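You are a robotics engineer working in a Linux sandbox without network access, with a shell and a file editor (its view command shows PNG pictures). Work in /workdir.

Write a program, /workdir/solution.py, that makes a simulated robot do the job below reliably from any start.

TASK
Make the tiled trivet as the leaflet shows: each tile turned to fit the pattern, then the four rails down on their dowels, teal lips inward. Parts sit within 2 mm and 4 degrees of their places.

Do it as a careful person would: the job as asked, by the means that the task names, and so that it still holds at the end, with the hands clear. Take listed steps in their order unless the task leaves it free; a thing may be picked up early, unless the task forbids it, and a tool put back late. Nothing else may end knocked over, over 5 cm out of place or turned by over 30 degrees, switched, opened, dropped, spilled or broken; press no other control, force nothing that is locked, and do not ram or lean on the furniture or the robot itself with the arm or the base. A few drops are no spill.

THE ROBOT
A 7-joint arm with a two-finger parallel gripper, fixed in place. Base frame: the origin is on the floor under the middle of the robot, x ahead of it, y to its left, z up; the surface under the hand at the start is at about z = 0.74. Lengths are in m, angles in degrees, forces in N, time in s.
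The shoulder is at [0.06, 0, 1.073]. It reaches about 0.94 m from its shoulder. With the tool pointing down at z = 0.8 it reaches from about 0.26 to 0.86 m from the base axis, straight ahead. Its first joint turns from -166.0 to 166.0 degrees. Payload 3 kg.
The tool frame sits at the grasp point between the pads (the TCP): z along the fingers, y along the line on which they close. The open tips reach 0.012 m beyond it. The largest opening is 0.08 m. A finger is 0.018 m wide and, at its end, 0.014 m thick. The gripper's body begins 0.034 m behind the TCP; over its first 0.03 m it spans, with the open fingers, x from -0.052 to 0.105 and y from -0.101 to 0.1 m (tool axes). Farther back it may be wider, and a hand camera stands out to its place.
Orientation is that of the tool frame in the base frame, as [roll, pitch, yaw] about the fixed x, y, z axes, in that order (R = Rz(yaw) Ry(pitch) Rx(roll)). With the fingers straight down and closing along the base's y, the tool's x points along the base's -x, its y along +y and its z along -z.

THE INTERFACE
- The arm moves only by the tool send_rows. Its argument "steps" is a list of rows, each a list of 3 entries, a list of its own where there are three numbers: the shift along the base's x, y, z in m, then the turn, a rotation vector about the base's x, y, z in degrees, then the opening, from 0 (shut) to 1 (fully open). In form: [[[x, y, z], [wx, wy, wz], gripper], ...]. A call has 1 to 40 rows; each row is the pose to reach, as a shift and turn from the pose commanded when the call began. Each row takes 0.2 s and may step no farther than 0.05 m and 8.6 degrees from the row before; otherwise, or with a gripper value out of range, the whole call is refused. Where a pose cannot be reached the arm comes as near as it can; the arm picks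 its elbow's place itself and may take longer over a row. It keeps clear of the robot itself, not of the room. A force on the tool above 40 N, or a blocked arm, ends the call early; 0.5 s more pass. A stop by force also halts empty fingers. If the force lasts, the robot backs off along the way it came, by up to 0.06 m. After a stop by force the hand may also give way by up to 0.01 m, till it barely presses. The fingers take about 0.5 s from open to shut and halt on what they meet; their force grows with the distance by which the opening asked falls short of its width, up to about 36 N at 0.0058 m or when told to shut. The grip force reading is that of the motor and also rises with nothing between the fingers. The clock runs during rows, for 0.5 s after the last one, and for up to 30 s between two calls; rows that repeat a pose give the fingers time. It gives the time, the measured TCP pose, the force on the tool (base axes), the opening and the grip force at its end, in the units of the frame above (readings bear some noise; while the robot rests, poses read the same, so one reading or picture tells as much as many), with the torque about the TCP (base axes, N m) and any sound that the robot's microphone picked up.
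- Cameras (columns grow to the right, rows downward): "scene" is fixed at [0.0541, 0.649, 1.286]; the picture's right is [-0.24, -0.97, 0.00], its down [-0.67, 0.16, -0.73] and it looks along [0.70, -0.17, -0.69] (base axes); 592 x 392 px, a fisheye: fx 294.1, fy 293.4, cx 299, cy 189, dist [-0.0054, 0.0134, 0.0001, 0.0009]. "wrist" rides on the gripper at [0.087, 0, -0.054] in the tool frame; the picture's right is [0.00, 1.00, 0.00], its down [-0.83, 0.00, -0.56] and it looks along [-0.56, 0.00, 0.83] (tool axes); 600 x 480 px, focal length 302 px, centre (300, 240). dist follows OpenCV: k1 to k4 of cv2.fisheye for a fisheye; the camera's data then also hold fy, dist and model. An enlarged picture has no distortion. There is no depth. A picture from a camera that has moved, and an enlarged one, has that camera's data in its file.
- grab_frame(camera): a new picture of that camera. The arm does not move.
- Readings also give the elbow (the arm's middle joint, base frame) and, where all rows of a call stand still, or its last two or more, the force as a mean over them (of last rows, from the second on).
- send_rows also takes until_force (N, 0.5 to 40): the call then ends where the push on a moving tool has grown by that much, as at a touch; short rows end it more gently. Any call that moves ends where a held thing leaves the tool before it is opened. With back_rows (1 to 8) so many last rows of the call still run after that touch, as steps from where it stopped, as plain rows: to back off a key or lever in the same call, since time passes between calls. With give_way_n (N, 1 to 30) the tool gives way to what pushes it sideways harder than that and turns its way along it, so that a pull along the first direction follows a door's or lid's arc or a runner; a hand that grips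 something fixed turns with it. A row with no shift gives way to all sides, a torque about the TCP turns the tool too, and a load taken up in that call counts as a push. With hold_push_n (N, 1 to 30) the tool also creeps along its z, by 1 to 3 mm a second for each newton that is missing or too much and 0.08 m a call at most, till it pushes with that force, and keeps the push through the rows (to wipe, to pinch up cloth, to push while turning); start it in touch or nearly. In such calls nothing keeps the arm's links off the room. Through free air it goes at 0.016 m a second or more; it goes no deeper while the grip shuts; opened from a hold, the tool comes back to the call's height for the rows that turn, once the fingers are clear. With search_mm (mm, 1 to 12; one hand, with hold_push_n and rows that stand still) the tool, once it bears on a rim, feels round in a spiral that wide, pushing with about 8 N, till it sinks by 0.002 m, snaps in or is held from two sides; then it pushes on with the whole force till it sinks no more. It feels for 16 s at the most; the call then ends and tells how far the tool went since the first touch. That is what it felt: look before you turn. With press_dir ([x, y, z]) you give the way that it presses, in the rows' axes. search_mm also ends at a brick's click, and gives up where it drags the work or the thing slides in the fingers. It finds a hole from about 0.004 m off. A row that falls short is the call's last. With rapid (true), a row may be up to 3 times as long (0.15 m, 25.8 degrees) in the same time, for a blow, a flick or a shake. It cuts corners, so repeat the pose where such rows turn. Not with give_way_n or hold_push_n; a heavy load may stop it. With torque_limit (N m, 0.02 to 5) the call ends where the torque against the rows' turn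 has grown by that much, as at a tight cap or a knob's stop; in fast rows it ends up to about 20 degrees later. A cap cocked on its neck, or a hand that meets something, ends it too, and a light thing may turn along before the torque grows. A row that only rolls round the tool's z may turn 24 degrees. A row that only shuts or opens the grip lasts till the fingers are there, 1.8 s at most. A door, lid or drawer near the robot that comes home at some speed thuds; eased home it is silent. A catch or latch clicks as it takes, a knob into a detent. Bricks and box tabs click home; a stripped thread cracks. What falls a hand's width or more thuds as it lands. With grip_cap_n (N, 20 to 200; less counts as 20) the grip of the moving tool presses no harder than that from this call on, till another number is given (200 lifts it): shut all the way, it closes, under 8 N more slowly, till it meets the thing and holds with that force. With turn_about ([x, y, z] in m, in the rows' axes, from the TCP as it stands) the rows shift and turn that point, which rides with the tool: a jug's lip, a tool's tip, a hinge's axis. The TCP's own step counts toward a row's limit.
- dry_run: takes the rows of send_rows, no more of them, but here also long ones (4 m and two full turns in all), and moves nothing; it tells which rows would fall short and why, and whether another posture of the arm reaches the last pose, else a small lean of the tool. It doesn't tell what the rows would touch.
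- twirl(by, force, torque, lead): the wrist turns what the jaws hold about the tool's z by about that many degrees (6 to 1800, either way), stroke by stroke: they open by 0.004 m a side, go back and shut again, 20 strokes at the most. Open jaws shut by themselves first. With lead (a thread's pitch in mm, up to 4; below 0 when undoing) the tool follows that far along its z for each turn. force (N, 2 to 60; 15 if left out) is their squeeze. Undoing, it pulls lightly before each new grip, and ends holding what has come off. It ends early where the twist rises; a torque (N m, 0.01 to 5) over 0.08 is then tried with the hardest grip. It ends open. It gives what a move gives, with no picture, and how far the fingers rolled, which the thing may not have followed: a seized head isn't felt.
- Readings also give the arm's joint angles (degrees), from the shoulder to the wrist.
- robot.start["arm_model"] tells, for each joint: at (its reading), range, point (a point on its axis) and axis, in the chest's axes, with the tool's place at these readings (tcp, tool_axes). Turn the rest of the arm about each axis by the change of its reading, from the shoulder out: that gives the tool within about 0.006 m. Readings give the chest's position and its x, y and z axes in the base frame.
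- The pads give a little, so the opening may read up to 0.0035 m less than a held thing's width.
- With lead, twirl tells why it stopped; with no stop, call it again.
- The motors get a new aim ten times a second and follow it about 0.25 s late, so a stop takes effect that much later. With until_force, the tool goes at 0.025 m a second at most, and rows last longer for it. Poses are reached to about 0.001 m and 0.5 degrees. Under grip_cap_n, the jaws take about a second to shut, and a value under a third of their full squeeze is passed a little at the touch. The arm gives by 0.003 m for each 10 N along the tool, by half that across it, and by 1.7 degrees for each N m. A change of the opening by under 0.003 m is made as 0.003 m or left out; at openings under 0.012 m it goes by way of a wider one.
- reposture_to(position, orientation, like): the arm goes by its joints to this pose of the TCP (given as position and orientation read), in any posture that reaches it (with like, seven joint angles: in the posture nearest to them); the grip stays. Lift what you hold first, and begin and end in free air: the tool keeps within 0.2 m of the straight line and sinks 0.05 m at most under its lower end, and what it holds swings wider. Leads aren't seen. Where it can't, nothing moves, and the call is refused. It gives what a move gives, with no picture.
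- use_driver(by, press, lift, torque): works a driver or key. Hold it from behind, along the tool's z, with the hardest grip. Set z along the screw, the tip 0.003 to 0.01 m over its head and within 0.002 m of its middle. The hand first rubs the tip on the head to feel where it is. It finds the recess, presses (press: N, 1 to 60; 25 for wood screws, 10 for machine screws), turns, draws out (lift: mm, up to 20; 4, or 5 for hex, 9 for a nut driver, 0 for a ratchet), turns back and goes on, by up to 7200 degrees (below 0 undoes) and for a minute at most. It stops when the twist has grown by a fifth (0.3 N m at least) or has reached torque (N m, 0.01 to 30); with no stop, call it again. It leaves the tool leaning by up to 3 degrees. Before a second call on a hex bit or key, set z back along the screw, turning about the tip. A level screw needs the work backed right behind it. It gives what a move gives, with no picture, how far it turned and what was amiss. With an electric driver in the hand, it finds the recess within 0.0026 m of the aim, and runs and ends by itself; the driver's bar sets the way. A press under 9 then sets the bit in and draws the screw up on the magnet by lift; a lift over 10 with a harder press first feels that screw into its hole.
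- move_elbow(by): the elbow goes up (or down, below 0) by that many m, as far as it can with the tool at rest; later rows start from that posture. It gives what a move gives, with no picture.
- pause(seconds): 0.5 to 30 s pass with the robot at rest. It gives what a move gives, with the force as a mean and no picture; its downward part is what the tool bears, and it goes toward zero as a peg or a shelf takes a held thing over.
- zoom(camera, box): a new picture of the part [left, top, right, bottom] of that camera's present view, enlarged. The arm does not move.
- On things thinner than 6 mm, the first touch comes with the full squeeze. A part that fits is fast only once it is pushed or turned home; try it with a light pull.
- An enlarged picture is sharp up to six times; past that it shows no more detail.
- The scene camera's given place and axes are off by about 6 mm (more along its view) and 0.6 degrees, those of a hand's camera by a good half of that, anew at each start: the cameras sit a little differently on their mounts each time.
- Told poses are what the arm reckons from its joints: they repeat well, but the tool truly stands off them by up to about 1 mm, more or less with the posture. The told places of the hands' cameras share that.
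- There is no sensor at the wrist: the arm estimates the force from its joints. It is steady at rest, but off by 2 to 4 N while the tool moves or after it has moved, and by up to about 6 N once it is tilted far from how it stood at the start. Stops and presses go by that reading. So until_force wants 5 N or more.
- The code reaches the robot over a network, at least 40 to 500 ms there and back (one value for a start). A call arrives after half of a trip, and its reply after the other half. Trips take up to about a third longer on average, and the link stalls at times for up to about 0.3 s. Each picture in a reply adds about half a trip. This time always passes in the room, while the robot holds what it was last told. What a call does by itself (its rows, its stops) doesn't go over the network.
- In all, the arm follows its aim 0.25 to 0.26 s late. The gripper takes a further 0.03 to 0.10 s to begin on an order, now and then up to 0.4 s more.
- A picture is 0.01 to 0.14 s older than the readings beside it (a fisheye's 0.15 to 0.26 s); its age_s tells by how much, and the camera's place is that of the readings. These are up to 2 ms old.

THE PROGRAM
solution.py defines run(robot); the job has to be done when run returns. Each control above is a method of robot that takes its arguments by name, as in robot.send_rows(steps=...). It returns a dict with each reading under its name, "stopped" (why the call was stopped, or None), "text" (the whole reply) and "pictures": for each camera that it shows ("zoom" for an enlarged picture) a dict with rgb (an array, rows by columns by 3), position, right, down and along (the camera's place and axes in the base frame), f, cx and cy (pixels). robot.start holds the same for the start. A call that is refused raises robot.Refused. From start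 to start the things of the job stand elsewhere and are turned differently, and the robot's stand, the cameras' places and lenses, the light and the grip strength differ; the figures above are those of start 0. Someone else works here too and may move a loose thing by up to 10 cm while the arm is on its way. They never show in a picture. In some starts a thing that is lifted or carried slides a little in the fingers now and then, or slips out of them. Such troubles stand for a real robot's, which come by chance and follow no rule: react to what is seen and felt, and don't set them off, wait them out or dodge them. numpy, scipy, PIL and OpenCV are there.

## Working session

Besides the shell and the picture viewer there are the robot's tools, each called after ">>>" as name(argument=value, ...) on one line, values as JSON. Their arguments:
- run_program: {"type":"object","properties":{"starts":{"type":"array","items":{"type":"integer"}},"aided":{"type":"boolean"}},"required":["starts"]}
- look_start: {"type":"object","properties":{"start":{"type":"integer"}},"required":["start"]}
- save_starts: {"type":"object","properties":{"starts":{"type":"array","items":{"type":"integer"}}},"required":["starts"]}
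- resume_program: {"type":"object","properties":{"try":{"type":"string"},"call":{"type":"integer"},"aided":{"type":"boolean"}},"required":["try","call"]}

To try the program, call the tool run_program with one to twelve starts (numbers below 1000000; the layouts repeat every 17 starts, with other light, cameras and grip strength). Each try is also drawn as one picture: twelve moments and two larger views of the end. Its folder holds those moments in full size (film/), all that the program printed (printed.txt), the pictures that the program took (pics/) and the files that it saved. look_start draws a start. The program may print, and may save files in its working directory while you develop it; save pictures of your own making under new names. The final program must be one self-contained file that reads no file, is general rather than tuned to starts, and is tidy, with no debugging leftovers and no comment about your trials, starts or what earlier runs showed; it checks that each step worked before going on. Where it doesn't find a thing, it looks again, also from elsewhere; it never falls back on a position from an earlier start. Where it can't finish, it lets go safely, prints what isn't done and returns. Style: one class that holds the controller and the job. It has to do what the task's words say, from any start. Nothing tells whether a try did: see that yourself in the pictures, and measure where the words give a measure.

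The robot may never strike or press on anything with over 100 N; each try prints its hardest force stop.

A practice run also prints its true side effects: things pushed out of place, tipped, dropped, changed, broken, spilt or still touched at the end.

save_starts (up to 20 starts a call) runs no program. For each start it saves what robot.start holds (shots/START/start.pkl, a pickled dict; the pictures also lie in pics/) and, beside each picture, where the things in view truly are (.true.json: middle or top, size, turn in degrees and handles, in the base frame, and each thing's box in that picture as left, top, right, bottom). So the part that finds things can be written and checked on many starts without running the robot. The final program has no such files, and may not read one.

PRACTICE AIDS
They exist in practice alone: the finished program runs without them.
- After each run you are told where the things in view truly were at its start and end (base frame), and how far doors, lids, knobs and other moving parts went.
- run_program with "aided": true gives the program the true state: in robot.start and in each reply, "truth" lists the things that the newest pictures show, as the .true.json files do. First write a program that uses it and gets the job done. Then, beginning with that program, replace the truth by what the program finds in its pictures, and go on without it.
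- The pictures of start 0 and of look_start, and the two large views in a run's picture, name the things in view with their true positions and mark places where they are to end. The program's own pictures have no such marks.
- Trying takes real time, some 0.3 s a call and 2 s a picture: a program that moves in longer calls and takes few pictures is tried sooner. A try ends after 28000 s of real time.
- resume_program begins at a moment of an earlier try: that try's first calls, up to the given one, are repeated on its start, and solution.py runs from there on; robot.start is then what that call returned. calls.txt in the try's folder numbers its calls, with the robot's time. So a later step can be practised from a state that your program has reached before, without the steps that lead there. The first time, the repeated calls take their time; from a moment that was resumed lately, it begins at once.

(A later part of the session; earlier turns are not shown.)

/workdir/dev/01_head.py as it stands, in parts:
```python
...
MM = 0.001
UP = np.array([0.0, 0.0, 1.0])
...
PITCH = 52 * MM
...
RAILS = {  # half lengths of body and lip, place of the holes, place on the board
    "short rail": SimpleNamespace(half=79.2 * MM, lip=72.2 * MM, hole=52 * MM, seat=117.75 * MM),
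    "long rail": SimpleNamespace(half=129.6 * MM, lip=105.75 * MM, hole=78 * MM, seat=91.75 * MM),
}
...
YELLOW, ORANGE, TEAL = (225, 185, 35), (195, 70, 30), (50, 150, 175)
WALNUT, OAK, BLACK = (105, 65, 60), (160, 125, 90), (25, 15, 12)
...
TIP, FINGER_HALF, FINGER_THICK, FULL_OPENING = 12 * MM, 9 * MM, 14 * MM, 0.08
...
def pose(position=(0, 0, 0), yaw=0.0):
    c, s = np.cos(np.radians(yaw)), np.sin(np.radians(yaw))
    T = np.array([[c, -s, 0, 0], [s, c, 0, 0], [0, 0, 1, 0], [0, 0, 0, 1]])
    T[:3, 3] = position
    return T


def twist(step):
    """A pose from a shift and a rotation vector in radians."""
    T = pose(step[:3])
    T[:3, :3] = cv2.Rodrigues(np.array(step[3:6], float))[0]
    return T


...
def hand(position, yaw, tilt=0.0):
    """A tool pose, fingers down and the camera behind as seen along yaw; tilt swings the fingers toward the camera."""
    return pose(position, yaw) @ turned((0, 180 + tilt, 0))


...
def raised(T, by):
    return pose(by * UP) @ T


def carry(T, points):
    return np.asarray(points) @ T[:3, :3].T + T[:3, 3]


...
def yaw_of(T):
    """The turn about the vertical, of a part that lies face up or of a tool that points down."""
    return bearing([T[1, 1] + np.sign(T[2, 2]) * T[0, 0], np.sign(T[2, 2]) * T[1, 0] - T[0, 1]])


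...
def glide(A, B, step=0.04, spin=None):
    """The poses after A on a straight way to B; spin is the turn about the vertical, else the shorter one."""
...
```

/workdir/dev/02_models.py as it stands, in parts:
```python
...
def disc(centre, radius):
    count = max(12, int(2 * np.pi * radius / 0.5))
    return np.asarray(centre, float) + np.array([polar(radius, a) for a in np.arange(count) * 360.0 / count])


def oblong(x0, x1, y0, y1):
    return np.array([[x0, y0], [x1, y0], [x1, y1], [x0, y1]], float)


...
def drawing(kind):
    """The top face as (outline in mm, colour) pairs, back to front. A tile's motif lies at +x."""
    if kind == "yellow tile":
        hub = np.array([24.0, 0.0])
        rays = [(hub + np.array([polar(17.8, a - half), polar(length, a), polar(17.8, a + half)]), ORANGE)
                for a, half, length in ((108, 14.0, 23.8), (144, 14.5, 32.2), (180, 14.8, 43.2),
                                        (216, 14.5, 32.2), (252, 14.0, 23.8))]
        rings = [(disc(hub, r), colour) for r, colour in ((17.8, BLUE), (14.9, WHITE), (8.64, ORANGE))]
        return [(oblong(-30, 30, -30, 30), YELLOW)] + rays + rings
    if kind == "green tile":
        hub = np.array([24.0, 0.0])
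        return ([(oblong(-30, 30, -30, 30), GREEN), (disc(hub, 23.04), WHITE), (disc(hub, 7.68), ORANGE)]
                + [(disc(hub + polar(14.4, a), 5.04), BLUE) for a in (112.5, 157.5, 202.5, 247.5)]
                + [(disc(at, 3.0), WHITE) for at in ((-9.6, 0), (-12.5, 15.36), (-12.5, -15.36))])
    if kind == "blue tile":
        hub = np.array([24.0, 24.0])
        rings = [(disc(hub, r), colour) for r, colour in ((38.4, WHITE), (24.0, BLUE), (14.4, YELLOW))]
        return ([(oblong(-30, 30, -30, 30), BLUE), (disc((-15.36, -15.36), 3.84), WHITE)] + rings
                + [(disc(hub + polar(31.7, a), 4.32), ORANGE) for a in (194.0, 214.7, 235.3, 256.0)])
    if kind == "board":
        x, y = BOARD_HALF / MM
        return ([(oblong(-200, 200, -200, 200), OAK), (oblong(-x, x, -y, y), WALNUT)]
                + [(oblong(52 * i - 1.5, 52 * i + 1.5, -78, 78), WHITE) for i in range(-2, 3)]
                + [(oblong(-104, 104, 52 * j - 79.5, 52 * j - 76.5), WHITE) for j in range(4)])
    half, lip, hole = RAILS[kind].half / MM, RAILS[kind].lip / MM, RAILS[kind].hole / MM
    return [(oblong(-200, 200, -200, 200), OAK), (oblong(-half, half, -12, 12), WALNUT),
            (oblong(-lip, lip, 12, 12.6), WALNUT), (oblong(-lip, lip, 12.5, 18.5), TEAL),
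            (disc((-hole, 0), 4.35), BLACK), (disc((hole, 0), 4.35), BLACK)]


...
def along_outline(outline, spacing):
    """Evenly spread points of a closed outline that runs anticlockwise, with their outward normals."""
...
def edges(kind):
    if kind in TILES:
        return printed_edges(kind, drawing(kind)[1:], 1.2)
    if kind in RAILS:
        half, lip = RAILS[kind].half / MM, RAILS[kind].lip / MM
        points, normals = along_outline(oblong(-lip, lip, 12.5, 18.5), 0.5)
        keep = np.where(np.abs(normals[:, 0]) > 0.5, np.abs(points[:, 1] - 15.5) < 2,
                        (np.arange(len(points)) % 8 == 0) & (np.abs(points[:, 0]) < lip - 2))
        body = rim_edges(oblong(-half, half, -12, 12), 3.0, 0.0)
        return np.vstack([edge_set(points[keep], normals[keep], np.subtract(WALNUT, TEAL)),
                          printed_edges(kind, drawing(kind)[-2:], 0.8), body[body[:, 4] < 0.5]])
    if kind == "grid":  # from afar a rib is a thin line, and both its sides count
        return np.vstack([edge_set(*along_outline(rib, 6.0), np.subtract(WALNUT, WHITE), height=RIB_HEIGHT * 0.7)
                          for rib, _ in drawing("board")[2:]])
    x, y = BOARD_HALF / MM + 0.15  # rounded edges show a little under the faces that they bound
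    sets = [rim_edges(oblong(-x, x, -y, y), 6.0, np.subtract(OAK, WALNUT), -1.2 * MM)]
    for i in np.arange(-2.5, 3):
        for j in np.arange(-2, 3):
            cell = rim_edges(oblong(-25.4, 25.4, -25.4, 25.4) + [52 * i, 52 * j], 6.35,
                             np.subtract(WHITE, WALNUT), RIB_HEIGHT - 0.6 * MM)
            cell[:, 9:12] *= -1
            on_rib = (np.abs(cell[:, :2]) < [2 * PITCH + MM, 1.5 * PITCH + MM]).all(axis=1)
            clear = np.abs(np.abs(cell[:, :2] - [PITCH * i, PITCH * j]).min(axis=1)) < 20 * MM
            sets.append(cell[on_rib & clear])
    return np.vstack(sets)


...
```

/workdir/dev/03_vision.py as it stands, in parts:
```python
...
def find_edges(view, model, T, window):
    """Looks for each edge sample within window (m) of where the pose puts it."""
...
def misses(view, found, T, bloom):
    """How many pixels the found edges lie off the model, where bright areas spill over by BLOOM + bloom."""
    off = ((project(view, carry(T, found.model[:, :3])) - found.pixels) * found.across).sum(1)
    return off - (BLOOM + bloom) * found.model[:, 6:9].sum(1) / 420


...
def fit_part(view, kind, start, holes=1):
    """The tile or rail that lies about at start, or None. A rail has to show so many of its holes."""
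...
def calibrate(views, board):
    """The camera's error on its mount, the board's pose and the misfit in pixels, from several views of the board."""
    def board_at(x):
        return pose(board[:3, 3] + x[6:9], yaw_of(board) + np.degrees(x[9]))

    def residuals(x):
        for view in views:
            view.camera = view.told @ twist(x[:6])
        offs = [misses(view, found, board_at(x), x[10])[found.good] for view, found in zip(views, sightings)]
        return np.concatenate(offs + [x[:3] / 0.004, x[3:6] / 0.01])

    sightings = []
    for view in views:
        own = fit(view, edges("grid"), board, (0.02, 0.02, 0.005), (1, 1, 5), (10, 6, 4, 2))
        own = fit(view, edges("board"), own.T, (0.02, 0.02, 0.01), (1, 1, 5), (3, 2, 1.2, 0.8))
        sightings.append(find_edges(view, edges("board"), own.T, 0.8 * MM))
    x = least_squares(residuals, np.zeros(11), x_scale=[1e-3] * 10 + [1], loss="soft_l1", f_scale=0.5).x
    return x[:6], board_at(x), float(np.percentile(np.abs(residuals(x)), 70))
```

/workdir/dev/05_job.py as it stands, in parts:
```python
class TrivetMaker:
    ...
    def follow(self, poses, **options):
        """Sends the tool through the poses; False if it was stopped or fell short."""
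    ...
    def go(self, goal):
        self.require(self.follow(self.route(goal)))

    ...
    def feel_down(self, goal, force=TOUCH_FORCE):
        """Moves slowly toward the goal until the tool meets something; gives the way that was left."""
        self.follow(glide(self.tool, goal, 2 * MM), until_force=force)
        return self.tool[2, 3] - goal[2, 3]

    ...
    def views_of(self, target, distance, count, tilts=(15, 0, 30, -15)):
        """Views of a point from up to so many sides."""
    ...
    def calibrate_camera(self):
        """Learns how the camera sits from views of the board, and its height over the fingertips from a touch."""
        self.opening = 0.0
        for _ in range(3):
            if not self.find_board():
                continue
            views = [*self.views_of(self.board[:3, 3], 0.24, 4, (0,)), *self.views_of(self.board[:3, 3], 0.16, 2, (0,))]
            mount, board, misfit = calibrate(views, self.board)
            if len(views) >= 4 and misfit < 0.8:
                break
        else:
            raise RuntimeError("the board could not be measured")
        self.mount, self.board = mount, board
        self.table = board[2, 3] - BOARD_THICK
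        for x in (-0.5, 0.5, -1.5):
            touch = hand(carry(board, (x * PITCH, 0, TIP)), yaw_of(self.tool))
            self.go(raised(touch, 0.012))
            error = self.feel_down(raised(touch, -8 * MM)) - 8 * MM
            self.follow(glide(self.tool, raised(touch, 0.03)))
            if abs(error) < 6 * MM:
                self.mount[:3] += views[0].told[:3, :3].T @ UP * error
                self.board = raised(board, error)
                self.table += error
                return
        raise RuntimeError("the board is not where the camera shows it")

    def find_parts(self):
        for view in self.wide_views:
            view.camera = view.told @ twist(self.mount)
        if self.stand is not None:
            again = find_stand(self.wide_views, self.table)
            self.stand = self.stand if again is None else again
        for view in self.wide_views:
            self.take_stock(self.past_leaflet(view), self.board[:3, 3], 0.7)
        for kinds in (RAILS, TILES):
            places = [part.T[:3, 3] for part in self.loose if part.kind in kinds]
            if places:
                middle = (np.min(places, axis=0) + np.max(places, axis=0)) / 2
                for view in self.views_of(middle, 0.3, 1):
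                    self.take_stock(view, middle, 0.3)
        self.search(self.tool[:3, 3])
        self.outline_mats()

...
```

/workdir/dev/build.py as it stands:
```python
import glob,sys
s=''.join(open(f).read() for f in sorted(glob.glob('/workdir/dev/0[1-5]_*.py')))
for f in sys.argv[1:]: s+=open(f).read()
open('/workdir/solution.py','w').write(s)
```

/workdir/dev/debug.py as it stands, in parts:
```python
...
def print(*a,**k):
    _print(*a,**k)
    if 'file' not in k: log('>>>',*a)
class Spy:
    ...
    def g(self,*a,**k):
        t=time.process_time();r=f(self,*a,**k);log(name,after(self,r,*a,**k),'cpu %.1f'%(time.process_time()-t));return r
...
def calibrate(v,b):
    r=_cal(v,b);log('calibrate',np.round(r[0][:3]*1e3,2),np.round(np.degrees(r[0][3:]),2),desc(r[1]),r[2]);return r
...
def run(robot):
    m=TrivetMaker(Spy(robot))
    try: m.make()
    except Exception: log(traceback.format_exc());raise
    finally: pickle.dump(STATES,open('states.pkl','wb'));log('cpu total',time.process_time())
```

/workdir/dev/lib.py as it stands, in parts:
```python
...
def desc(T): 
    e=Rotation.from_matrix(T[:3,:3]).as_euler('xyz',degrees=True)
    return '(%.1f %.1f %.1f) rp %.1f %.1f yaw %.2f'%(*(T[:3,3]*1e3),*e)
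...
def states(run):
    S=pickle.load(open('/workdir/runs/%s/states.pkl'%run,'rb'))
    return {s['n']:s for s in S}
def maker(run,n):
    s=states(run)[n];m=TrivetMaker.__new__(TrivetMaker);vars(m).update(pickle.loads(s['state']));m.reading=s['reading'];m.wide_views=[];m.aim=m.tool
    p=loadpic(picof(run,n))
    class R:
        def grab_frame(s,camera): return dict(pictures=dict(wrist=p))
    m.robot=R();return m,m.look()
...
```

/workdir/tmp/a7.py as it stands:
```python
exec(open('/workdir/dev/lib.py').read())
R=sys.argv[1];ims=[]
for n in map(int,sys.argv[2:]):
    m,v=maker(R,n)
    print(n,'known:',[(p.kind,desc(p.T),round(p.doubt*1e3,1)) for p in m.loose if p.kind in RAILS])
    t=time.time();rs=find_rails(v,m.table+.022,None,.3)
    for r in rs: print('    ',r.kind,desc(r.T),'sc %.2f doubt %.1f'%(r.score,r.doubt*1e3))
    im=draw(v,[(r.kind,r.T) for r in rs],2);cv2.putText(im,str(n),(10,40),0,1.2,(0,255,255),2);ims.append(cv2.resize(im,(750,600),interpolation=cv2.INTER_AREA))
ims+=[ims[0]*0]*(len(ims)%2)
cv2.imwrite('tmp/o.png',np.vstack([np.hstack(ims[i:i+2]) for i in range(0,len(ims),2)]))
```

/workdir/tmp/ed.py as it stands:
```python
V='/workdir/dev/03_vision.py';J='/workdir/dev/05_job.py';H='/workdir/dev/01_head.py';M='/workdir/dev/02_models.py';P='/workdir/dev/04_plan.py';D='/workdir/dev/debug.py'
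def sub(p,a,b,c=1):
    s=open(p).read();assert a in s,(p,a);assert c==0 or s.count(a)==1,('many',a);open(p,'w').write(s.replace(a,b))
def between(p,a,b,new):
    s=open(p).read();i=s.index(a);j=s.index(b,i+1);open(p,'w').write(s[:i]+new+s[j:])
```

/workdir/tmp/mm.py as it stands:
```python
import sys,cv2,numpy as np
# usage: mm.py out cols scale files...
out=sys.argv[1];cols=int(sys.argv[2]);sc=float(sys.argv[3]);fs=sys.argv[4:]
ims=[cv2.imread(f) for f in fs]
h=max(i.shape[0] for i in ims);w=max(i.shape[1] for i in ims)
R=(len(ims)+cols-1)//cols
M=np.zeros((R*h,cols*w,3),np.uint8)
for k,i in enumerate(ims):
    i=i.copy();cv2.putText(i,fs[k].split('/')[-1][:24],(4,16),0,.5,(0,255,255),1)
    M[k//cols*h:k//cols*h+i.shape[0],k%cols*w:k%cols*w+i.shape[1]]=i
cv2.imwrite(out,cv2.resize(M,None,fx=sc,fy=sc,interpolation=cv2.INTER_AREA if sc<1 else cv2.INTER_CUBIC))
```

```bash
cd /workdir && python - <<'E'
import json,glob
f=glob.glob('shots/13/**/*scene*.true.json',recursive=True)[0]
for t in json.load(open(f))['things']:
    if 'rail' in t['name'] or 'base' in t['name']: print(t)
E
cat > tmp/a8.py <<'E'
exec(open('/workdir/dev/lib.py').read())
R='014_start13'
rails={'s1':('short rail',pose((.6509,.4897,.763),175)),'s2':('short rail',pose((.6397,.3703,.763),175)),'l1':('long rail',pose((.6348,.3109,.763),175)),'l2':('long rail',pose((.645,.4297,.763),175))}
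obs=[]
for n in (25,210,213,232,234,236,238):
    m,v=maker(R,n)
    for k,(kind,T) in rails.items():
        if n>213 and k=='s2': continue
        p=fit_part(v,kind,T)
        if p: obs.append((v,k,find_edges(v,edges(kind),p.T,1.0*MM),n))
def groups(mod,kind):
    x,y=mod[:,0]/MM,mod[:,1]/MM;hx=RAILS[kind].hole/MM
    return dict(lipin=(y>12)&(mod[:,4]<-.5),lipout=(y>12)&(mod[:,4]>.5),lipend=(y>12.6)&(abs(mod[:,3])>.5),hole=np.hypot(abs(x)-hx,y)<6,back=(y<-11)&(mod[:,4]<-.5),end=(y<12.1)&(abs(x)>hx+10)&(abs(mod[:,3])>.5))
G=['lipin','lipout','lipend','hole','back','end']
def res(x,det=False):
    out=[]
    for v,k,f,n in obs:
        kind,T0=rails[k];i=10+4*list(rails).index(k);T=pose(T0[:3,3]+x[i:i+3]*MM,175+x[i+3])
        mod=f.model.copy();g=groups(f.model,kind)
        for j,name in enumerate(G): mod[g[name],:3]+=mod[g[name],3:6]*x[j]*MM
        mod[g['lipin']|g['lipout']|g['lipend'],2]+=x[6]*MM;mod[g['back']|g['end'],2]+=x[7]*MM
        e=misses(v,SimpleNamespace(**{**vars(f),'model':mod}),T,0);out.append(e[f.good])
        if det: print(n,k,' '.join('%s %.2f/%.2f(%d)'%(a,np.median(e[f.good&g[a]]),np.std(e[f.good&g[a]]),(f.good&g[a]).sum()) for a in G if (f.good&g[a]).sum()>2))
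    return np.concatenate(out+[x[:10]/3])
r=least_squares(res,np.zeros(26),loss='soft_l1',f_scale=.3)
print(dict(zip(G+['lipz','rimz'],np.round(r.x,2).tolist())));print(np.round(r.x[10:].reshape(4,4),2));res(r.x,True)
E
python tmp/a8.py
```

```text
{'name': 'long rail', 'centre': [0.634, 0.307, 0.756], 'size': [0.26, 0.031, 0.015], 'yaw': 175.0, 'tilt': 0, 'foot_top_z': [0.749, 0.763], 'box': [339, 172, 389, 289]}
{'name': 'long rail', 'centre': [0.645, 0.426, 0.756], 'size': [0.26, 0.031, 0.015], 'yaw': 175.0, 'tilt': 0, 'foot_top_z': [0.749, 0.763], 'box': [287, 180, 325, 300]}
{'name': 'short rail', 'centre': [0.64, 0.366, 0.756], 'size': [0.159, 0.031, 0.015], 'yaw': 175.0, 'tilt': 0, 'foot_top_z': [0.749, 0.763], 'box': [319, 194, 352, 269]}
{'name': 'short rail', 'centre': [0.65, 0.486, 0.756], 'size': [0.159, 0.031, 0.015], 'yaw': 175.0, 'tilt': 0, 'foot_top_z': [0.749, 0.763], 'box': [262, 202, 288, 280]}
{'lipin': -0.39, 'lipout': -0.17, 'lipend': -0.29, 'hole': -0.08, 'back': 0.03, 'end': 0.2, 'lipz': 0.34, 'rimz': -0.17}
[[-0.46  0.02  0.45  0.01]
 [-0.28 -0.04  0.45 -0.01]
 [-0.34 -0.21  0.61 -0.  ]
 [-0.23  0.48  0.51 -0.13]]
25 s1 lipin -0.14/0.14(31) lipout -0.24/0.09(32) lipend -1.31/0.15(8) hole 0.34/0.48(34) back 0.34/0.18(41) end -1.13/0.28(8)
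25 s2 lipin -0.04/0.09(35) lipout 0.04/0.12(35) lipend -0.20/0.22(16) hole -0.09/0.43(66) back -0.13/0.65(52) end 0.09/0.37(16)
25 l1 lipin 0.10/0.15(52) lipout 0.07/0.18(52) lipend 0.05/0.57(16) hole 0.16/0.46(68) end 0.52/0.63(16)
25 l2 lipin -0.05/0.10(52) lipout -0.09/0.11(52) lipend -0.23/0.31(16) hole 0.25/0.27(68) back 0.16/0.27(70) end -0.74/0.54(11)
210 s1 lipin 0.13/0.14(35) lipout 0.12/0.22(35) lipend 0.27/0.77(15) hole 0.15/0.56(68) back 0.03/0.39(52) end 0.24/0.09(8)
210 l2 lipin 0.31/0.69(43) lipout 0.13/0.83(45) hole -0.82/1.99(34)
213 s1 lipin -0.51/0.36(27) lipout 0.22/0.52(30) lipend 0.39/0.30(7) hole 0.25/0.65(34) back -0.10/0.24(24) end 0.93/0.14(8)
213 s2 lipin 0.06/0.15(35) lipout 0.15/0.25(35) lipend -0.28/0.23(16) hole 0.22/0.50(68) back 0.25/0.56(50) end 0.09/0.17(8)
213 l1 lipin 0.17/0.40(43) lipout 0.34/0.59(46) hole -0.34/0.76(34)
213 l2 lipin -0.34/0.10(31) lipout -0.01/0.16(31) hole -0.41/0.59(34) back -0.66/0.31(47)
232 l1 lipin -0.34/0.12(51) lipout 0.65/0.18(51) lipend 0.89/0.09(8) hole 0.06/0.80(68) back -0.23/0.52(73) end 0.79/0.19(8)
232 l2 lipin -0.51/0.30(37) lipout 0.13/0.42(38) hole 0.27/0.36(34) back -0.34/0.29(43)
234 l1 lipin -0.02/0.21(35) lipout -0.22/0.22(36) lipend -0.59/0.08(8) hole -0.35/0.40(34) back -0.19/0.39(65)
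236 l1 lipin 0.50/0.25(52) lipout -0.04/0.36(52) lipend 0.45/0.22(16) hole -0.06/0.73(68) back 0.65/0.46(74) end 1.22/0.26(8)
236 l2 lipin 0.34/0.16(36) lipout -0.75/0.26(37) hole 0.46/0.61(34) back 0.31/0.21(43)
238 s1 lipin -0.10/0.16(18) lipout -0.43/0.17(18) hole 0.35/0.29(34) back 0.17/0.23(22)
238 l1 lipin -0.11/0.18(29) lipout -0.17/0.17(30) lipend 0.33/0.04(8) hole -0.23/0.52(34) back -0.03/0.26(60) end -0.21/0.14(8)
238 l2 lipin 0.01/0.27(32) lipout -0.61/0.21(33) lipend 0.29/0.23(8) hole 0.28/0.50(68) back 0.27/0.37(42) end 0.93/0.11(8)
```

```bash
cd /workdir && python - <<'E'
exec(open('tmp/ed.py').read())
sub(M,"along_outline(oblong(-lip, lip, 12.5, 18.5), 0.5)","along_outline(oblong(-lip, lip, 12.9, 18.3), 0.5)")
sub(M,"np.abs(points[:, 1] - 15.5) < 2,","np.abs(points[:, 1] - 15.6) < 1.9,")
sub(M,"np.subtract(WALNUT, TEAL)),","np.subtract(WALNUT, TEAL), height=0.35 * MM),")
sub(M,"(oblong(-lip, lip, 12, 12.6), WALNUT), (oblong(-lip, lip, 12.5, 18.5), TEAL),\n            ","")
sub(M,"    half, lip, hole = RAILS[kind].half / MM, RAILS[kind].lip / MM, RAILS[kind].hole / MM\n    return [(oblong(-200, 200, -200, 200), OAK), (oblong(-half, half, -12, 12), WALNUT),\n            (disc((-hole, 0), 4.35), BLACK), (disc((hole, 0), 4.35), BLACK)]",
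"    return [(oblong(-200, 200, -12, 12), WALNUT)] + [(disc((x * RAILS[kind].hole / MM, 0), 4.3), BLACK) for x in (-1, 1)]")
sub(H,"lip=72.2 * MM","lip=71.9 * MM");sub(H,"lip=105.75 * MM","lip=105.5 * MM")
sub(D,"    finally: pickle","""    else:
        if m.board is not None:
            m.opening=FULL_OPENING
            for v in m.views_of(m.board[:3,3],0.36,1): pass
    finally: pickle""")
E
python tmp/a7.py 014_start13 3 5 7 25 210 213 218 230 232 234| grep -v known;python dev/build.py dev/debug.py
```

```text
     long rail (633.3 310.4 759.6) rp 1.1 0.8 yaw 174.87 sc 0.98 doubt 8.1
     long rail (636.5 311.1 761.0) rp 0.2 0.4 yaw 175.20 sc 0.99 doubt 7.4
     short rail (643.2 371.5 757.9) rp 0.9 0.8 yaw 174.93 sc 0.99 doubt 9.8
     long rail (646.9 431.3 759.9) rp 0.9 0.8 yaw 174.85 sc 1.00 doubt 9.2
     short rail (654.9 493.2 754.6) rp 0.8 1.1 yaw 174.56 sc 1.00 doubt 10.7
     long rail (634.2 310.9 765.2) rp -1.4 -0.9 yaw 174.94 sc 0.94 doubt 0.8
     short rail (639.0 370.1 765.7) rp 1.2 -1.5 yaw 175.04 sc 0.91 doubt 1.4
     long rail (644.7 429.7 764.6) rp 1.7 -1.0 yaw 175.22 sc 1.00 doubt 0.7
     short rail (650.5 489.7 763.6) rp -0.6 -0.3 yaw 175.01 sc 0.94 doubt 0.2
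     short rail (639.5 370.3 763.5) rp -0.1 -0.2 yaw 175.01 sc 0.89 doubt 0.3
     long rail (634.7 310.9 763.4) rp 0.2 -0.2 yaw 175.04 sc 0.94 doubt 0.2
```

>>> run_program(starts=[13,2])

```text
start 13: the program ran to its end; ended at 539 s after 312 calls; force stops 0; side effects: none; picture: runs/015_start13/film.png
truly, at the start (base frame, m): blue tile middle [0.493, -0.283, 0.754], turned 2.0 degrees; green tile middle [0.649, -0.205, 0.754], turned 0.0 degrees; green tile middle [0.649, -0.127, 0.754], turned 177.0 degrees; blue tile middle [0.57, -0.095, 0.754], turned -15.0 degrees; green tile middle [0.742, -0.318, 0.754], turned 93.0 degrees; yellow tile middle [0.571, -0.283, 0.754], turned -2.0 degrees; yellow tile middle [0.649, -0.283, 0.754], turned 88.0 degrees; green tile middle [0.727, -0.205, 0.754], turned -2.0 degrees; blue tile middle [0.567, -0.216, 0.754], turned 179.0 degrees; green tile middle [0.493, -0.127, 0.754], turned 88.0 degrees; green tile middle [0.745, -0.128, 0.754], turned -68.0 degrees; blue tile middle [0.493, -0.205, 0.754], turned -178.0 degrees; long rail middle [0.634, 0.307, 0.756], turned 175.0 degrees; long rail middle [0.645, 0.426, 0.756], turned 175.0 degrees; short rail middle [0.64, 0.366, 0.756], turned 175.0 degrees; short rail middle [0.65, 0.486, 0.756], turned 175.0 degrees
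truly, at the end (base frame, m): blue tile middle [0.752, 0.002, 0.765], turned 90.0 degrees; green tile middle [0.7, 0.002, 0.765], turned 0.0 degrees; green tile middle [0.7, 0.158, 0.765], turned -180.0 degrees; blue tile middle [0.648, 0.002, 0.765], turned 0.0 degrees; green tile middle [0.648, 0.106, 0.765], turned -90.0 degrees; yellow tile middle [0.7, 0.106, 0.765], turned -180.0 degrees; yellow tile middle [0.7, 0.054, 0.765], turned 0.0 degrees; green tile middle [0.752, 0.054, 0.765], turned 90.0 degrees; blue tile middle [0.648, 0.158, 0.765], turned -90.0 degrees; green tile middle [0.752, 0.106, 0.765], turned 90.0 degrees; green tile middle [0.648, 0.054, 0.765], turned -90.0 degrees; blue tile middle [0.752, 0.158, 0.765], turned 180.0 degrees; long rail middle [0.788, 0.08, 0.767], turned 90.0 degrees; long rail middle [0.612, 0.08, 0.767], turned -90.0 degrees; short rail middle [0.7, 0.194, 0.767], turned -180.0 degrees; short rail middle [0.7, -0.034, 0.767], turned 0.0 degrees
yellow tile: in place
yellow tile: in place
green tile: in place
green tile: in place
green tile: the green tile slipped out of the fingers
green tile: in place
green tile: in place
green tile: in place
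green tile: in place
blue tile: in place
blue tile: in place
blue tile: in place
blue tile: in place
short rail: in place
short rail: in place
long rail: in place
long rail: in place
The trivet is made.

start 2: the program ran to its end; ended at 58 s after 32 calls; force stops 0; side effects: none; picture: runs/015_start2/film.png
truly, at the start (base frame, m): blue tile middle [0.493, -0.383, 0.754], turned 2.0 degrees; green tile middle [0.649, -0.305, 0.754], turned 0.0 degrees; green tile middle [0.649, -0.227, 0.754], turned 177.0 degrees; blue tile middle [0.571, -0.227, 0.754], turned 179.0 degrees; green tile middle [0.78, -0.367, 0.75], turned -3.0 degrees; yellow tile middle [0.571, -0.383, 0.754], turned -2.0 degrees; yellow tile middle [0.686, -0.417, 0.754], turned 137.0 degrees; green tile middle [0.727, -0.305, 0.754], turned -2.0 degrees; blue tile middle [0.571, -0.305, 0.754], turned 93.0 degrees; green tile middle [0.49, -0.185, 0.753], turned -140.0 degrees; green tile middle [0.724, -0.212, 0.754], turned -173.0 degrees; blue tile middle [0.489, -0.266, 0.754], turned 120.0 degrees; long rail middle [0.666, 0.176, 0.756], turned -171.0 degrees; long rail middle [0.646, 0.294, 0.756], turned -171.0 degrees; short rail middle [0.656, 0.235, 0.756], turned -171.0 degrees; short rail middle [0.636, 0.353, 0.756], turned -171.0 degrees
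truly, at the end (base frame, m): blue tile middle [0.493, -0.383, 0.754], turned 2.0 degrees; green tile middle [0.649, -0.305, 0.754], turned 0.0 degrees; green tile middle [0.649, -0.227, 0.754], turned 177.0 degrees; blue tile middle [0.571, -0.227, 0.754], turned 179.0 degrees; green tile middle [0.78, -0.367, 0.75], turned -3.0 degrees; yellow tile middle [0.571, -0.383, 0.754], turned -2.0 degrees; yellow tile middle [0.686, -0.417, 0.754], turned 137.0 degrees; green tile middle [0.727, -0.305, 0.754], turned -2.0 degrees; blue tile middle [0.571, -0.305, 0.754], turned 93.0 degrees; green tile middle [0.49, -0.185, 0.753], turned -140.0 degrees; green tile middle [0.724, -0.212, 0.754], turned -173.0 degrees; blue tile middle [0.489, -0.266, 0.754], turned 120.0 degrees; long rail middle [0.666, 0.176, 0.756], turned -171.0 degrees; long rail middle [0.646, 0.294, 0.756], turned -171.0 degrees; short rail middle [0.656, 0.235, 0.756], turned -171.0 degrees; short rail middle [0.636, 0.353, 0.756], turned -171.0 degrees
Stopped: the board is not where the camera shows it. Not in place: yellow tile, yellow tile, green tile, green tile, green tile, green tile, green tile, green tile, blue tile, blue tile, blue tile, blue tile, short rail, short rail, long rail, long rail
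```

```bash
cd /workdir; cat runs/015_start2/log.txt | cut -c1-250; grep -h '"f"' runs/015_start2/pics/000_wrist.json runs/015_start13/pics/000_wrist.json
```

```text
   #1 t2 send_rows n6 d[  0.    0.  171.6] w[0. 0. 0.] g1.00  -> [ 442.6  131.2 1250. ] q[ 16 -27   2 120   1  88  18] F[0.5, 0.0, -1.1] w0.0800  
   #2 t4 send_rows n9 d[-100.   151.4    0. ] w[-4.7 11.3 44.7] g1.00  -> [ 342.9  283.  1249.5] q[ 30 -20  12 111   3 100  -4] F[1.0, -1.2, 0.5] w0.0800  
   #3 grab_frame
   #4 t7 send_rows n9 d[ 117.1 -282.9    0.2] w[  0.1   0.1 -44.9] g1.00  -> [ 460.5    0.1 1250.1] q[ 10 -20  -8 111  -2 101   2] F[1.3, -0.3, -0.5] w0.0800  
   #5 grab_frame
   #6 t10 send_rows n9 d[-117.3 -282.8   -0.1] w[ -0.   -0.1 -45.1] g1.00  -> [ 342.6 -282.9 1250.4] q[ -8 -23 -29 111  -9 102  10] F[2.0, 1.7, -1.4] w0.0800  
   #7 grab_frame
survey ('(701.1 -21.0 764.5 | -0.0 -0.0 90.20)', '(442.7 -378.3 740.0 | 0.0 0.0 0.00)') cpu 6.8
   #8 t20 send_rows n15 d[ 344.2  277.2 -295.4] w[ 2.1  2.1 -2. ] g0.00  -> [687.3  -5.4 954.3] q[  8  27 -13  97  17  68  35] F[0.3, 0.3, -1.8] w0.0000  
   #9 grab_frame
find_board (True, '(699.2 -20.3 764.7 | 0.0 0.0 90.14)') cpu 1.3
   #10 t23 send_rows n4 d[-20.3  19.6 -44.7] w[-10.9 -10.2   0.2] g0.00  -> [666.7  14.5 909.7] q[ 16  22 -15 114   8  44  43] F[1.1, -2.3, 0.6] w0.0000  
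   #11 grab_frame
   #12 t27 send_rows n14 d[ -1.8 -67.3   0. ] w[-0.   0.1 90. ] g0.00  -> [665.1 -52.9 910. ] q[ -3  22  -2 114   1  44 -49] F[1.5, 0.2, 0.2] w0.0000  
   #13 grab_frame
   #14 t31 send_rows n14 d[66.7 -2.1 -0.2] w[ 0.1  0.1 90. ] g0.00  -> [732.  -55.  910.2] q[ -16   33   13   97   -9   51 -133] F[-0.8, -0.4, 0.8] w0.0000  
   #15 grab_frame
   #16 t32 send_rows n5 d[-31.   32.7 -66.7] w[ 0.1 -0.1 -0.1] g0.00  -> [700.5 -22.6 843.2] q[ -12   34   11  106  -10   41 -129] F[0.1, -1.8, 1.3] w0.0000  
   #17 grab_frame
   #18 t36 send_rows n14 d[-3.4  0.2  0.3] w[  0.   -0.2 -90. ] g0.00  -> [697.5 -22.6 843.5] q[  3  33  -5 108   4  39 -48] F[2.9, 0.7, -0.1] w0.0000  
   #19 grab_frame
calibrate [  1.84  14.01 -19.07] [0.14 0.1  0.02] (700.0 -18.4 787.8 | 0.0 0.0 90.17) 0.3531902984188613
   #20 t38 send_rows n4 d[  2.5 -22.  -31.7] w[ 0.2  0.2 -0. ] g0.00  -> [700.2 -44.3 811.6] q[  1  37  -5 106   5  37 -50] F[1.0, -0.5, 0.1] w0.0000  
   #21 t41 send_rows n11 d[ -0.1  -0.1 -19.9] w[ 0.  -0.1 -0.1] g0.00 {'until_force': 7} -> [699.7 -44.9 792. ] q[  0  40  -4 105   5  36 -50] F[0.6, 0.1, -0.8] w0.0000  
   #22 t42 send_rows n2 d[ 0.2  0.2 37.9] w[ 0.  -0.1 -0.1] g0.00  -> [699.9 -43.9 830.2] q[  0  35  -4 107   5  38 -50] F[1.1, -0.7, 0.0] w0.0000  
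   #23 t44 send_rows n4 d[ -0.1  51.7 -18.2] w[-0.1  0.2  0.1] g0.00  -> [699.5   7.7 811.6] q[  6  37  -5 106   5  37 -46] F[1.7, -0.8, 0.8] w0.0000  
   #24 t47 send_rows n11 d[  0.2  -0.1 -19.9] w[ 0.  -0.1  0. ] g0.00 {'until_force': 7} -> [700.1   7.3 791.4] q[  5  40  -5 105   5  36 -46] F[1.4, -1.0, 0.7] w0.0000  
   #25 t48 send_rows n2 d[-0.1  0.1 38.2] w[-0.  -0.1  0. ] g0.00  -> [699.6   8.  830.1] q[  6  35  -5 107   4  38 -45] F[0.5, -1.8, -0.5] w0.0000  
   #26 t50 send_rows n6 d[   0.5 -104.2  -18.1] w[ 0.1  0.1 -0. ] g0.00  -> [700.8 -96.8 811.9] q[ -3  38  -6 104   5  38 -55] F[2.0, -1.2, -0.2] w0.0000  
   #27 t53 send_rows n12 d[ -0.3   0.2 -20. ] w[ 0.1  0.1 -0. ] g0.00 {'until_force': 7} -> [699.9 -96.5 792. ] q[ -4  40  -5 104   6  36 -56] F[0.0, -0.7, 0.0] w0.0000  
   #28 t54 send_rows n2 d[ 0.2  0.  37.9] w[-0.1  0.  -0. ] g0.00  -> [700.5 -96.7 829.5] q[ -4  36  -5 105   5  40 -55] F[0.5, -0.4, 0.4] w0.0000  
>>> Stopped: the board is not where the camera shows it. Not in place: yellow tile, yellow tile, green tile, green tile, green tile, green tile, green tile, green tile, blue tile, blue tile, blue tile, blue tile, short rail, short rail, long rail, lo
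   #29 t55 send_rows n4 d[ 0.1 -0.1 98.2] w[ 0.1 -0.   0. ] g0.00  -> [700.1 -96.2 928.3] q[ -3  26  -6 104   4  50 -54] F[1.6, -0.9, -0.7] w0.0000  
   #30 t56 send_rows n1 d[0. 0. 0.] w[0 0 0] g1.00  -> [700.1 -96.3 928.1] q[ -3  26  -6 104   4  50 -54] F[1.4, -0.8, -0.5] w0.0800  
   #31 t58 send_rows n5 d[-34.6  45.4 125.9] w[-10.5  11.    0.2] g1.00  -> [ 665.8  -51.1 1054.3] q[  5  18  -7  96  -9  77 -43] F[0.3, 0.4, -0.8] w0.0800  
   #32 grab_frame
cpu total 10.752217141
{"position": [0.3565, 0.1317, 1.1325], "right": [-0.0038, 1.0, 0.0003], "down": [0.8269, 0.0029, 0.5624], "along": [0.5624, 0.0024, -0.8269], "f": 301.5, "cx": 300.0, "cy": 240.0, "age_s": 0.126}
{"position": [0.3279, -0.2523, 1.0602], "right": [0.0004, 1.0, 0.0001], "down": [0.8279, -0.0004, 0.5609], "along": [0.5609, -0.0001, -0.8279], "f": 301.5, "cx": 300.0, "cy": 240.0, "age_s": 0.029}
```

View /workdir/runs/015_start13/film.png

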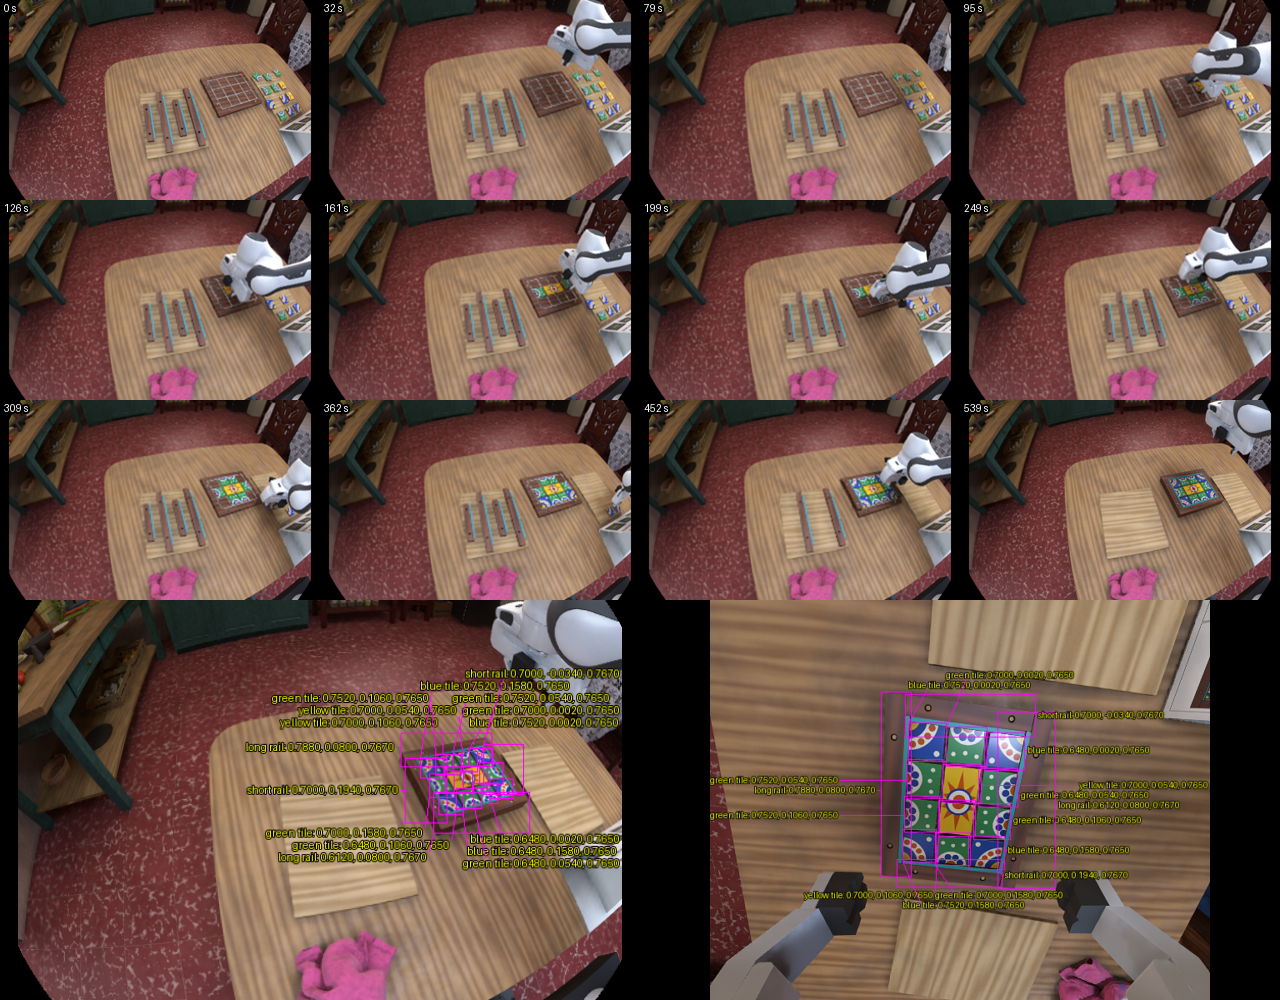

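```bash
cd /workdir && python - <<'E'
exec(open('tmp/ed.py').read())
sub(V,'''    """The camera's error on its mount, the board's pose and the misfit in pixels, from several views of the board."""
    def board_at(x):
        return pose(board[:3, 3] + x[6:9], yaw_of(board) + np.degrees(x[9]))

    def residuals(x):
        for view in views:
            view.camera = view.told @ twist(x[:6])
        offs = [misses(view, found, board_at(x), x[10])[found.good] for view, found in zip(views, sightings)]
        return np.concatenate(offs + [x[:3] / 0.004, x[3:6] / 0.01])
''','''    """The camera's error on its mount, the board's pose and the misfit in pixels, from several views of the board.

    The views can't tell a higher camera from a higher board, so the board's height is taken as it is given.
    """
    def board_at(x):
        return pose(board[:3, 3] + (x[6], x[7], 0), yaw_of(board) + np.degrees(x[8]))

    def residuals(x):
        for view in views:
            view.camera = view.told @ twist(x[:6])
        return np.concatenate([misses(view, found, board_at(x), x[9])[found.good]
                               for view, found in zip(views, sightings)])
''')
sub(V,"np.zeros(11), x_scale=[1e-3] * 10 + [1]","np.zeros(10), x_scale=[1e-3] * 9 + [1]")
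between(J,'        for x in (-0.5, 0.5, -1.5):','    def find_parts','''        for x in (-0.5, 0.5, -1.5):
            touch = hand(carry(board, (x * PITCH, 0, TIP)), yaw_of(self.tool))
            self.go(raised(touch, 0.02))
            error = self.feel_down(raised(touch, -0.016)) - 0.016
            self.follow(glide(self.tool, raised(touch, 0.03)))
            if abs(error) < 0.014:
                self.mount[:3] += views[0].told[:3, :3].T @ UP * error
                self.board = raised(board, error)
                self.table += error
                return
        raise RuntimeError("the board is not where the camera shows it")

''')
E
cat > tmp/a9.py <<'E'
exec(open('/workdir/dev/lib.py').read())
for R in ('015_start2','015_start13','014_start13'):
    ns=list(states(R));ns=ns[4:9]
    ms=[maker(R,n) for n in ns];B=ms[0][0].board
    r=calibrate([v for m,v in ms],B);print(ns,desc(B),np.round(r[0][:3]*1e3,2),np.round(np.degrees(r[0][3:]),2),desc(r[1]),r[2])
E
python tmp/a9.py; python dev/build.py dev/debug.py
```

```text
[11, 13, 15, 17, 19] (699.2 -20.3 764.7) rp 0.0 0.0 yaw 90.14 [2.03 0.87 0.01] [0.12 0.04 0.11] (700.0 -18.5 764.7) rp 0.0 0.0 yaw 90.06 0.3754048704837088
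[11, 13, 16, 18, 20] (699.4 79.9 759.3) rp -0.0 0.0 yaw 90.26 [-0.54  1.27 -0.09] [0.22 0.11 0.29] (699.7 80.6 759.3) rp 0.0 0.0 yaw 90.00 0.3384152523256348
[11, 13, 16, 18, 20] (699.3 80.0 759.4) rp -0.0 0.0 yaw 90.26 [-1.12  1.58 -0.36] [0.28 0.23 0.29] (699.6 80.5 759.4) rp 0.0 0.0 yaw 90.06 0.34844338024858323
```

>>> run_program(starts=[2,0,1])

```text
start 2: the program ran to its end; ended at 291 s after 135 calls; force stops 0; side effects: none; picture: runs/016_start2/film.png
truly, at the start (base frame, m): blue tile middle [0.493, -0.383, 0.754], turned 2.0 degrees; green tile middle [0.649, -0.305, 0.754], turned 0.0 degrees; green tile middle [0.649, -0.227, 0.754], turned 177.0 degrees; blue tile middle [0.571, -0.227, 0.754], turned 179.0 degrees; green tile middle [0.78, -0.367, 0.75], turned -3.0 degrees; yellow tile middle [0.571, -0.383, 0.754], turned -2.0 degrees; yellow tile middle [0.686, -0.417, 0.754], turned 137.0 degrees; green tile middle [0.727, -0.305, 0.754], turned -2.0 degrees; blue tile middle [0.571, -0.305, 0.754], turned 93.0 degrees; green tile middle [0.49, -0.185, 0.753], turned -140.0 degrees; green tile middle [0.724, -0.212, 0.754], turned -173.0 degrees; blue tile middle [0.489, -0.266, 0.754], turned 120.0 degrees; long rail middle [0.666, 0.176, 0.756], turned -171.0 degrees; long rail middle [0.646, 0.294, 0.756], turned -171.0 degrees; short rail middle [0.656, 0.235, 0.756], turned -171.0 degrees; short rail middle [0.636, 0.353, 0.756], turned -171.0 degrees
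truly, at the end (base frame, m): blue tile middle [0.493, -0.383, 0.754], turned 2.0 degrees; green tile middle [0.7, -0.098, 0.765], turned 0.0 degrees; green tile middle [0.7, 0.058, 0.765], turned -180.0 degrees; blue tile middle [0.571, -0.227, 0.754], turned 179.0 degrees; green tile middle [0.78, -0.367, 0.75], turned -3.0 degrees; yellow tile middle [0.7, 0.006, 0.765], turned -180.0 degrees; yellow tile middle [0.7, -0.046, 0.765], turned 0.0 degrees; green tile middle [0.648, -0.046, 0.765], turned -90.0 degrees; blue tile middle [0.571, -0.305, 0.754], turned 93.0 degrees; green tile middle [0.49, -0.185, 0.753], turned -140.0 degrees; green tile middle [0.648, 0.006, 0.765], turned -90.0 degrees; blue tile middle [0.489, -0.266, 0.754], turned 120.0 degrees; long rail middle [0.666, 0.176, 0.756], turned -171.0 degrees; long rail middle [0.646, 0.294, 0.756], turned -171.0 degrees; short rail middle [0.656, 0.235, 0.756], turned -171.0 degrees; short rail middle [0.636, 0.353, 0.756], turned -171.0 degrees
yellow tile: in place
yellow tile: in place
green tile: in place
green tile: in place
green tile: in place
green tile: in place
green tile: there is no free way to go
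green tile: there is no free way to go
green tile: there is no free way to go
green tile: there is no free way to go
green tile: there is no free way to go
green tile: there is no free way to go
green tile: there is no free way to go
green tile: there is no free way to go
green tile: there is no free way to go
green tile: there is no free way to go
Stopped: a green tile could not be put in its place. Not in place: green tile, green tile, blue tile, blue tile, blue tile, blue tile, short rail, short rail, long rail, long rail

start 0: the program ran to its end; ended at 602 s after 314 calls; force stops 1, the hardest at 40 N; side effects: none; picture: runs/016_start0/film.png
truly, at the start (base frame, m): blue tile middle [0.658, 0.1, 0.754], turned -142.0 degrees; green tile middle [0.734, 0.264, 0.754], turned -58.0 degrees; green tile middle [0.655, 0.334, 0.754], turned -138.0 degrees; blue tile middle [0.575, 0.295, 0.754], turned -103.0 degrees; green tile middle [0.849, 0.248, 0.753], turned 21.0 degrees; yellow tile middle [0.71, 0.168, 0.754], turned 43.0 degrees; yellow tile middle [0.794, 0.191, 0.753], turned -27.0 degrees; green tile middle [0.795, 0.345, 0.754], turned 134.0 degrees; blue tile middle [0.655, 0.223, 0.754], turned 138.0 degrees; green tile middle [0.544, 0.223, 0.754], turned 133.0 degrees; green tile middle [0.721, 0.365, 0.754], turned 44.0 degrees; blue tile middle [0.6, 0.168, 0.754], turned -133.0 degrees; long rail middle [0.353, 0.613, 0.756], turned 33.0 degrees; long rail middle [0.296, 0.753, 0.756], turned 44.0 degrees; short rail middle [0.295, 0.667, 0.756], turned -137.0 degrees; short rail middle [0.213, 0.754, 0.756], turned -137.0 degrees
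truly, at the end (base frame, m): blue tile middle [0.526, 0.608, 0.765], turned -135.0 degrees; green tile middle [0.489, 0.571, 0.765], turned -135.0 degrees; green tile middle [0.526, 0.461, 0.765], turned -45.0 degrees; blue tile middle [0.453, 0.535, 0.765], turned -45.0 degrees; green tile middle [0.563, 0.571, 0.765], turned 135.0 degrees; yellow tile middle [0.563, 0.498, 0.765], turned 45.0 degrees; yellow tile middle [0.526, 0.534, 0.765], turned -135.0 degrees; green tile middle [0.6, 0.535, 0.765], turned 135.0 degrees; blue tile middle [0.563, 0.424, 0.765], turned 45.0 degrees; green tile middle [0.489, 0.498, 0.765], turned -45.0 degrees; green tile middle [0.599, 0.461, 0.765], turned 45.0 degrees; blue tile middle [0.637, 0.498, 0.765], turned 135.0 degrees; long rail middle [0.482, 0.454, 0.767], turned -45.0 degrees; long rail middle [0.607, 0.579, 0.767], turned 135.0 degrees; short rail middle [0.464, 0.597, 0.767], turned -135.0 degrees; short rail middle [0.626, 0.435, 0.767], turned 45.0 degrees
yellow tile: in place
yellow tile: in place
green tile: in place
green tile: in place
green tile: in place
green tile: in place
green tile: in place
green tile: none is to be seen
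green tile: in place
blue tile: in place
blue tile: in place
blue tile: in place
blue tile: in place
short rail: in place
short rail: in place
long rail: in place
long rail: in place
The trivet is made.

start 1: the program crashed; ended at 360 s after 182 calls; force stops 0; side effects: none; picture: runs/016_start1/film.png
truly, at the start (base frame, m): blue tile middle [0.496, -0.388, 0.754], turned 2.0 degrees; green tile middle [0.652, -0.31, 0.754], turned 0.0 degrees; green tile middle [0.652, -0.232, 0.754], turned 177.0 degrees; blue tile middle [0.574, -0.232, 0.754], turned 180.0 degrees; green tile middle [0.86, -0.365, 0.745], turned 83.0 degrees; yellow tile middle [0.574, -0.388, 0.754], turned -2.0 degrees; yellow tile middle [0.704, -0.417, 0.754], turned 24.0 degrees; green tile middle [0.73, -0.31, 0.754], turned -2.0 degrees; blue tile middle [0.574, -0.31, 0.754], turned 93.0 degrees; green tile middle [0.496, -0.232, 0.754], turned 88.0 degrees; green tile middle [0.73, -0.232, 0.754], turned -177.0 degrees; blue tile middle [0.496, -0.31, 0.754], turned -178.0 degrees; long rail middle [0.634, 0.184, 0.756], turned -172.0 degrees; long rail middle [0.618, 0.303, 0.756], turned -172.0 degrees; short rail middle [0.626, 0.244, 0.756], turned -172.0 degrees; short rail middle [0.61, 0.362, 0.756], turned -172.0 degrees
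truly, at the end (base frame, m): blue tile middle [0.496, -0.388, 0.754], turned 2.0 degrees; green tile middle [0.7, -0.098, 0.765], turned 0.0 degrees; green tile middle [0.7, 0.058, 0.765], turned -180.0 degrees; blue tile middle [0.574, -0.232, 0.754], turned 180.0 degrees; green tile middle [0.799, -0.338, 0.745], turned 83.0 degrees; yellow tile middle [0.7, -0.046, 0.765], turned 0.0 degrees; yellow tile middle [0.7, 0.006, 0.765], turned 180.0 degrees; green tile middle [0.648, -0.046, 0.765], turned -90.0 degrees; blue tile middle [0.574, -0.31, 0.754], turned 93.0 degrees; green tile middle [0.648, 0.006, 0.765], turned -90.0 degrees; blue tile middle [0.496, -0.31, 0.754], turned -178.0 degrees; long rail middle [0.634, 0.184, 0.756], turned -172.0 degrees; long rail middle [0.618, 0.303, 0.756], turned -172.0 degrees; short rail middle [0.626, 0.244, 0.756], turned -172.0 degrees; tile board middle [0.613, -0.31, 0.744], turned 90.0 degrees; trivet base middle [0.7, -0.02, 0.756], turned 90.0 degrees
yellow tile: the yellow tile slipped out of the fingers
yellow tile: in place
yellow tile: in place
green tile: in place
green tile: in place
green tile: in place
green tile: in place
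green tile: in place
green tile: the arm didn't get through (it fell short)
green tile: the arm didn't get through (it fell short)
green tile: the arm didn't get through (it fell short)
green tile: the arm didn't get through (it fell short)
green tile: the arm didn't get through (it fell short)
green tile: the arm didn't get through (it fell short)
green tile: the arm didn't get through (it fell short)
green tile: the arm didn't get through (it fell short)
green tile: the arm didn't get through (it fell short)
green tile: the arm didn't get through (it fell short)
Stopped: a green tile could not be put in its place. Not in place: green tile, blue tile, blue tile, blue tile, blue tile, short rail, short rail, long rail, long rail
Traceback (most recent call last):
  File "solution.py", line 1616, in run
    for v in m.views_of(m.board[:3,3],0.36,1): pass
             ~~~~~~~~~~^^^^^^^^^^^^^^^^^^^^^^
  File "solution.py", line 1062, in views_of
    self.go(T)
    ~~~~~~~^^^
  File "solution.py", line 875, in go
    self.require(self.follow(self.route(goal)))
    ~~~~~~~~~~~~^^^^^^^^^^^^^^^^^^^^^^^^^^^^^^^
  File "solution.py", line 872, in require
    raise RuntimeError(f"the arm didn't get through ({self.reading['stopped'] or 'it fell short'})")
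RuntimeError: the arm didn't get through (it fell short)
```

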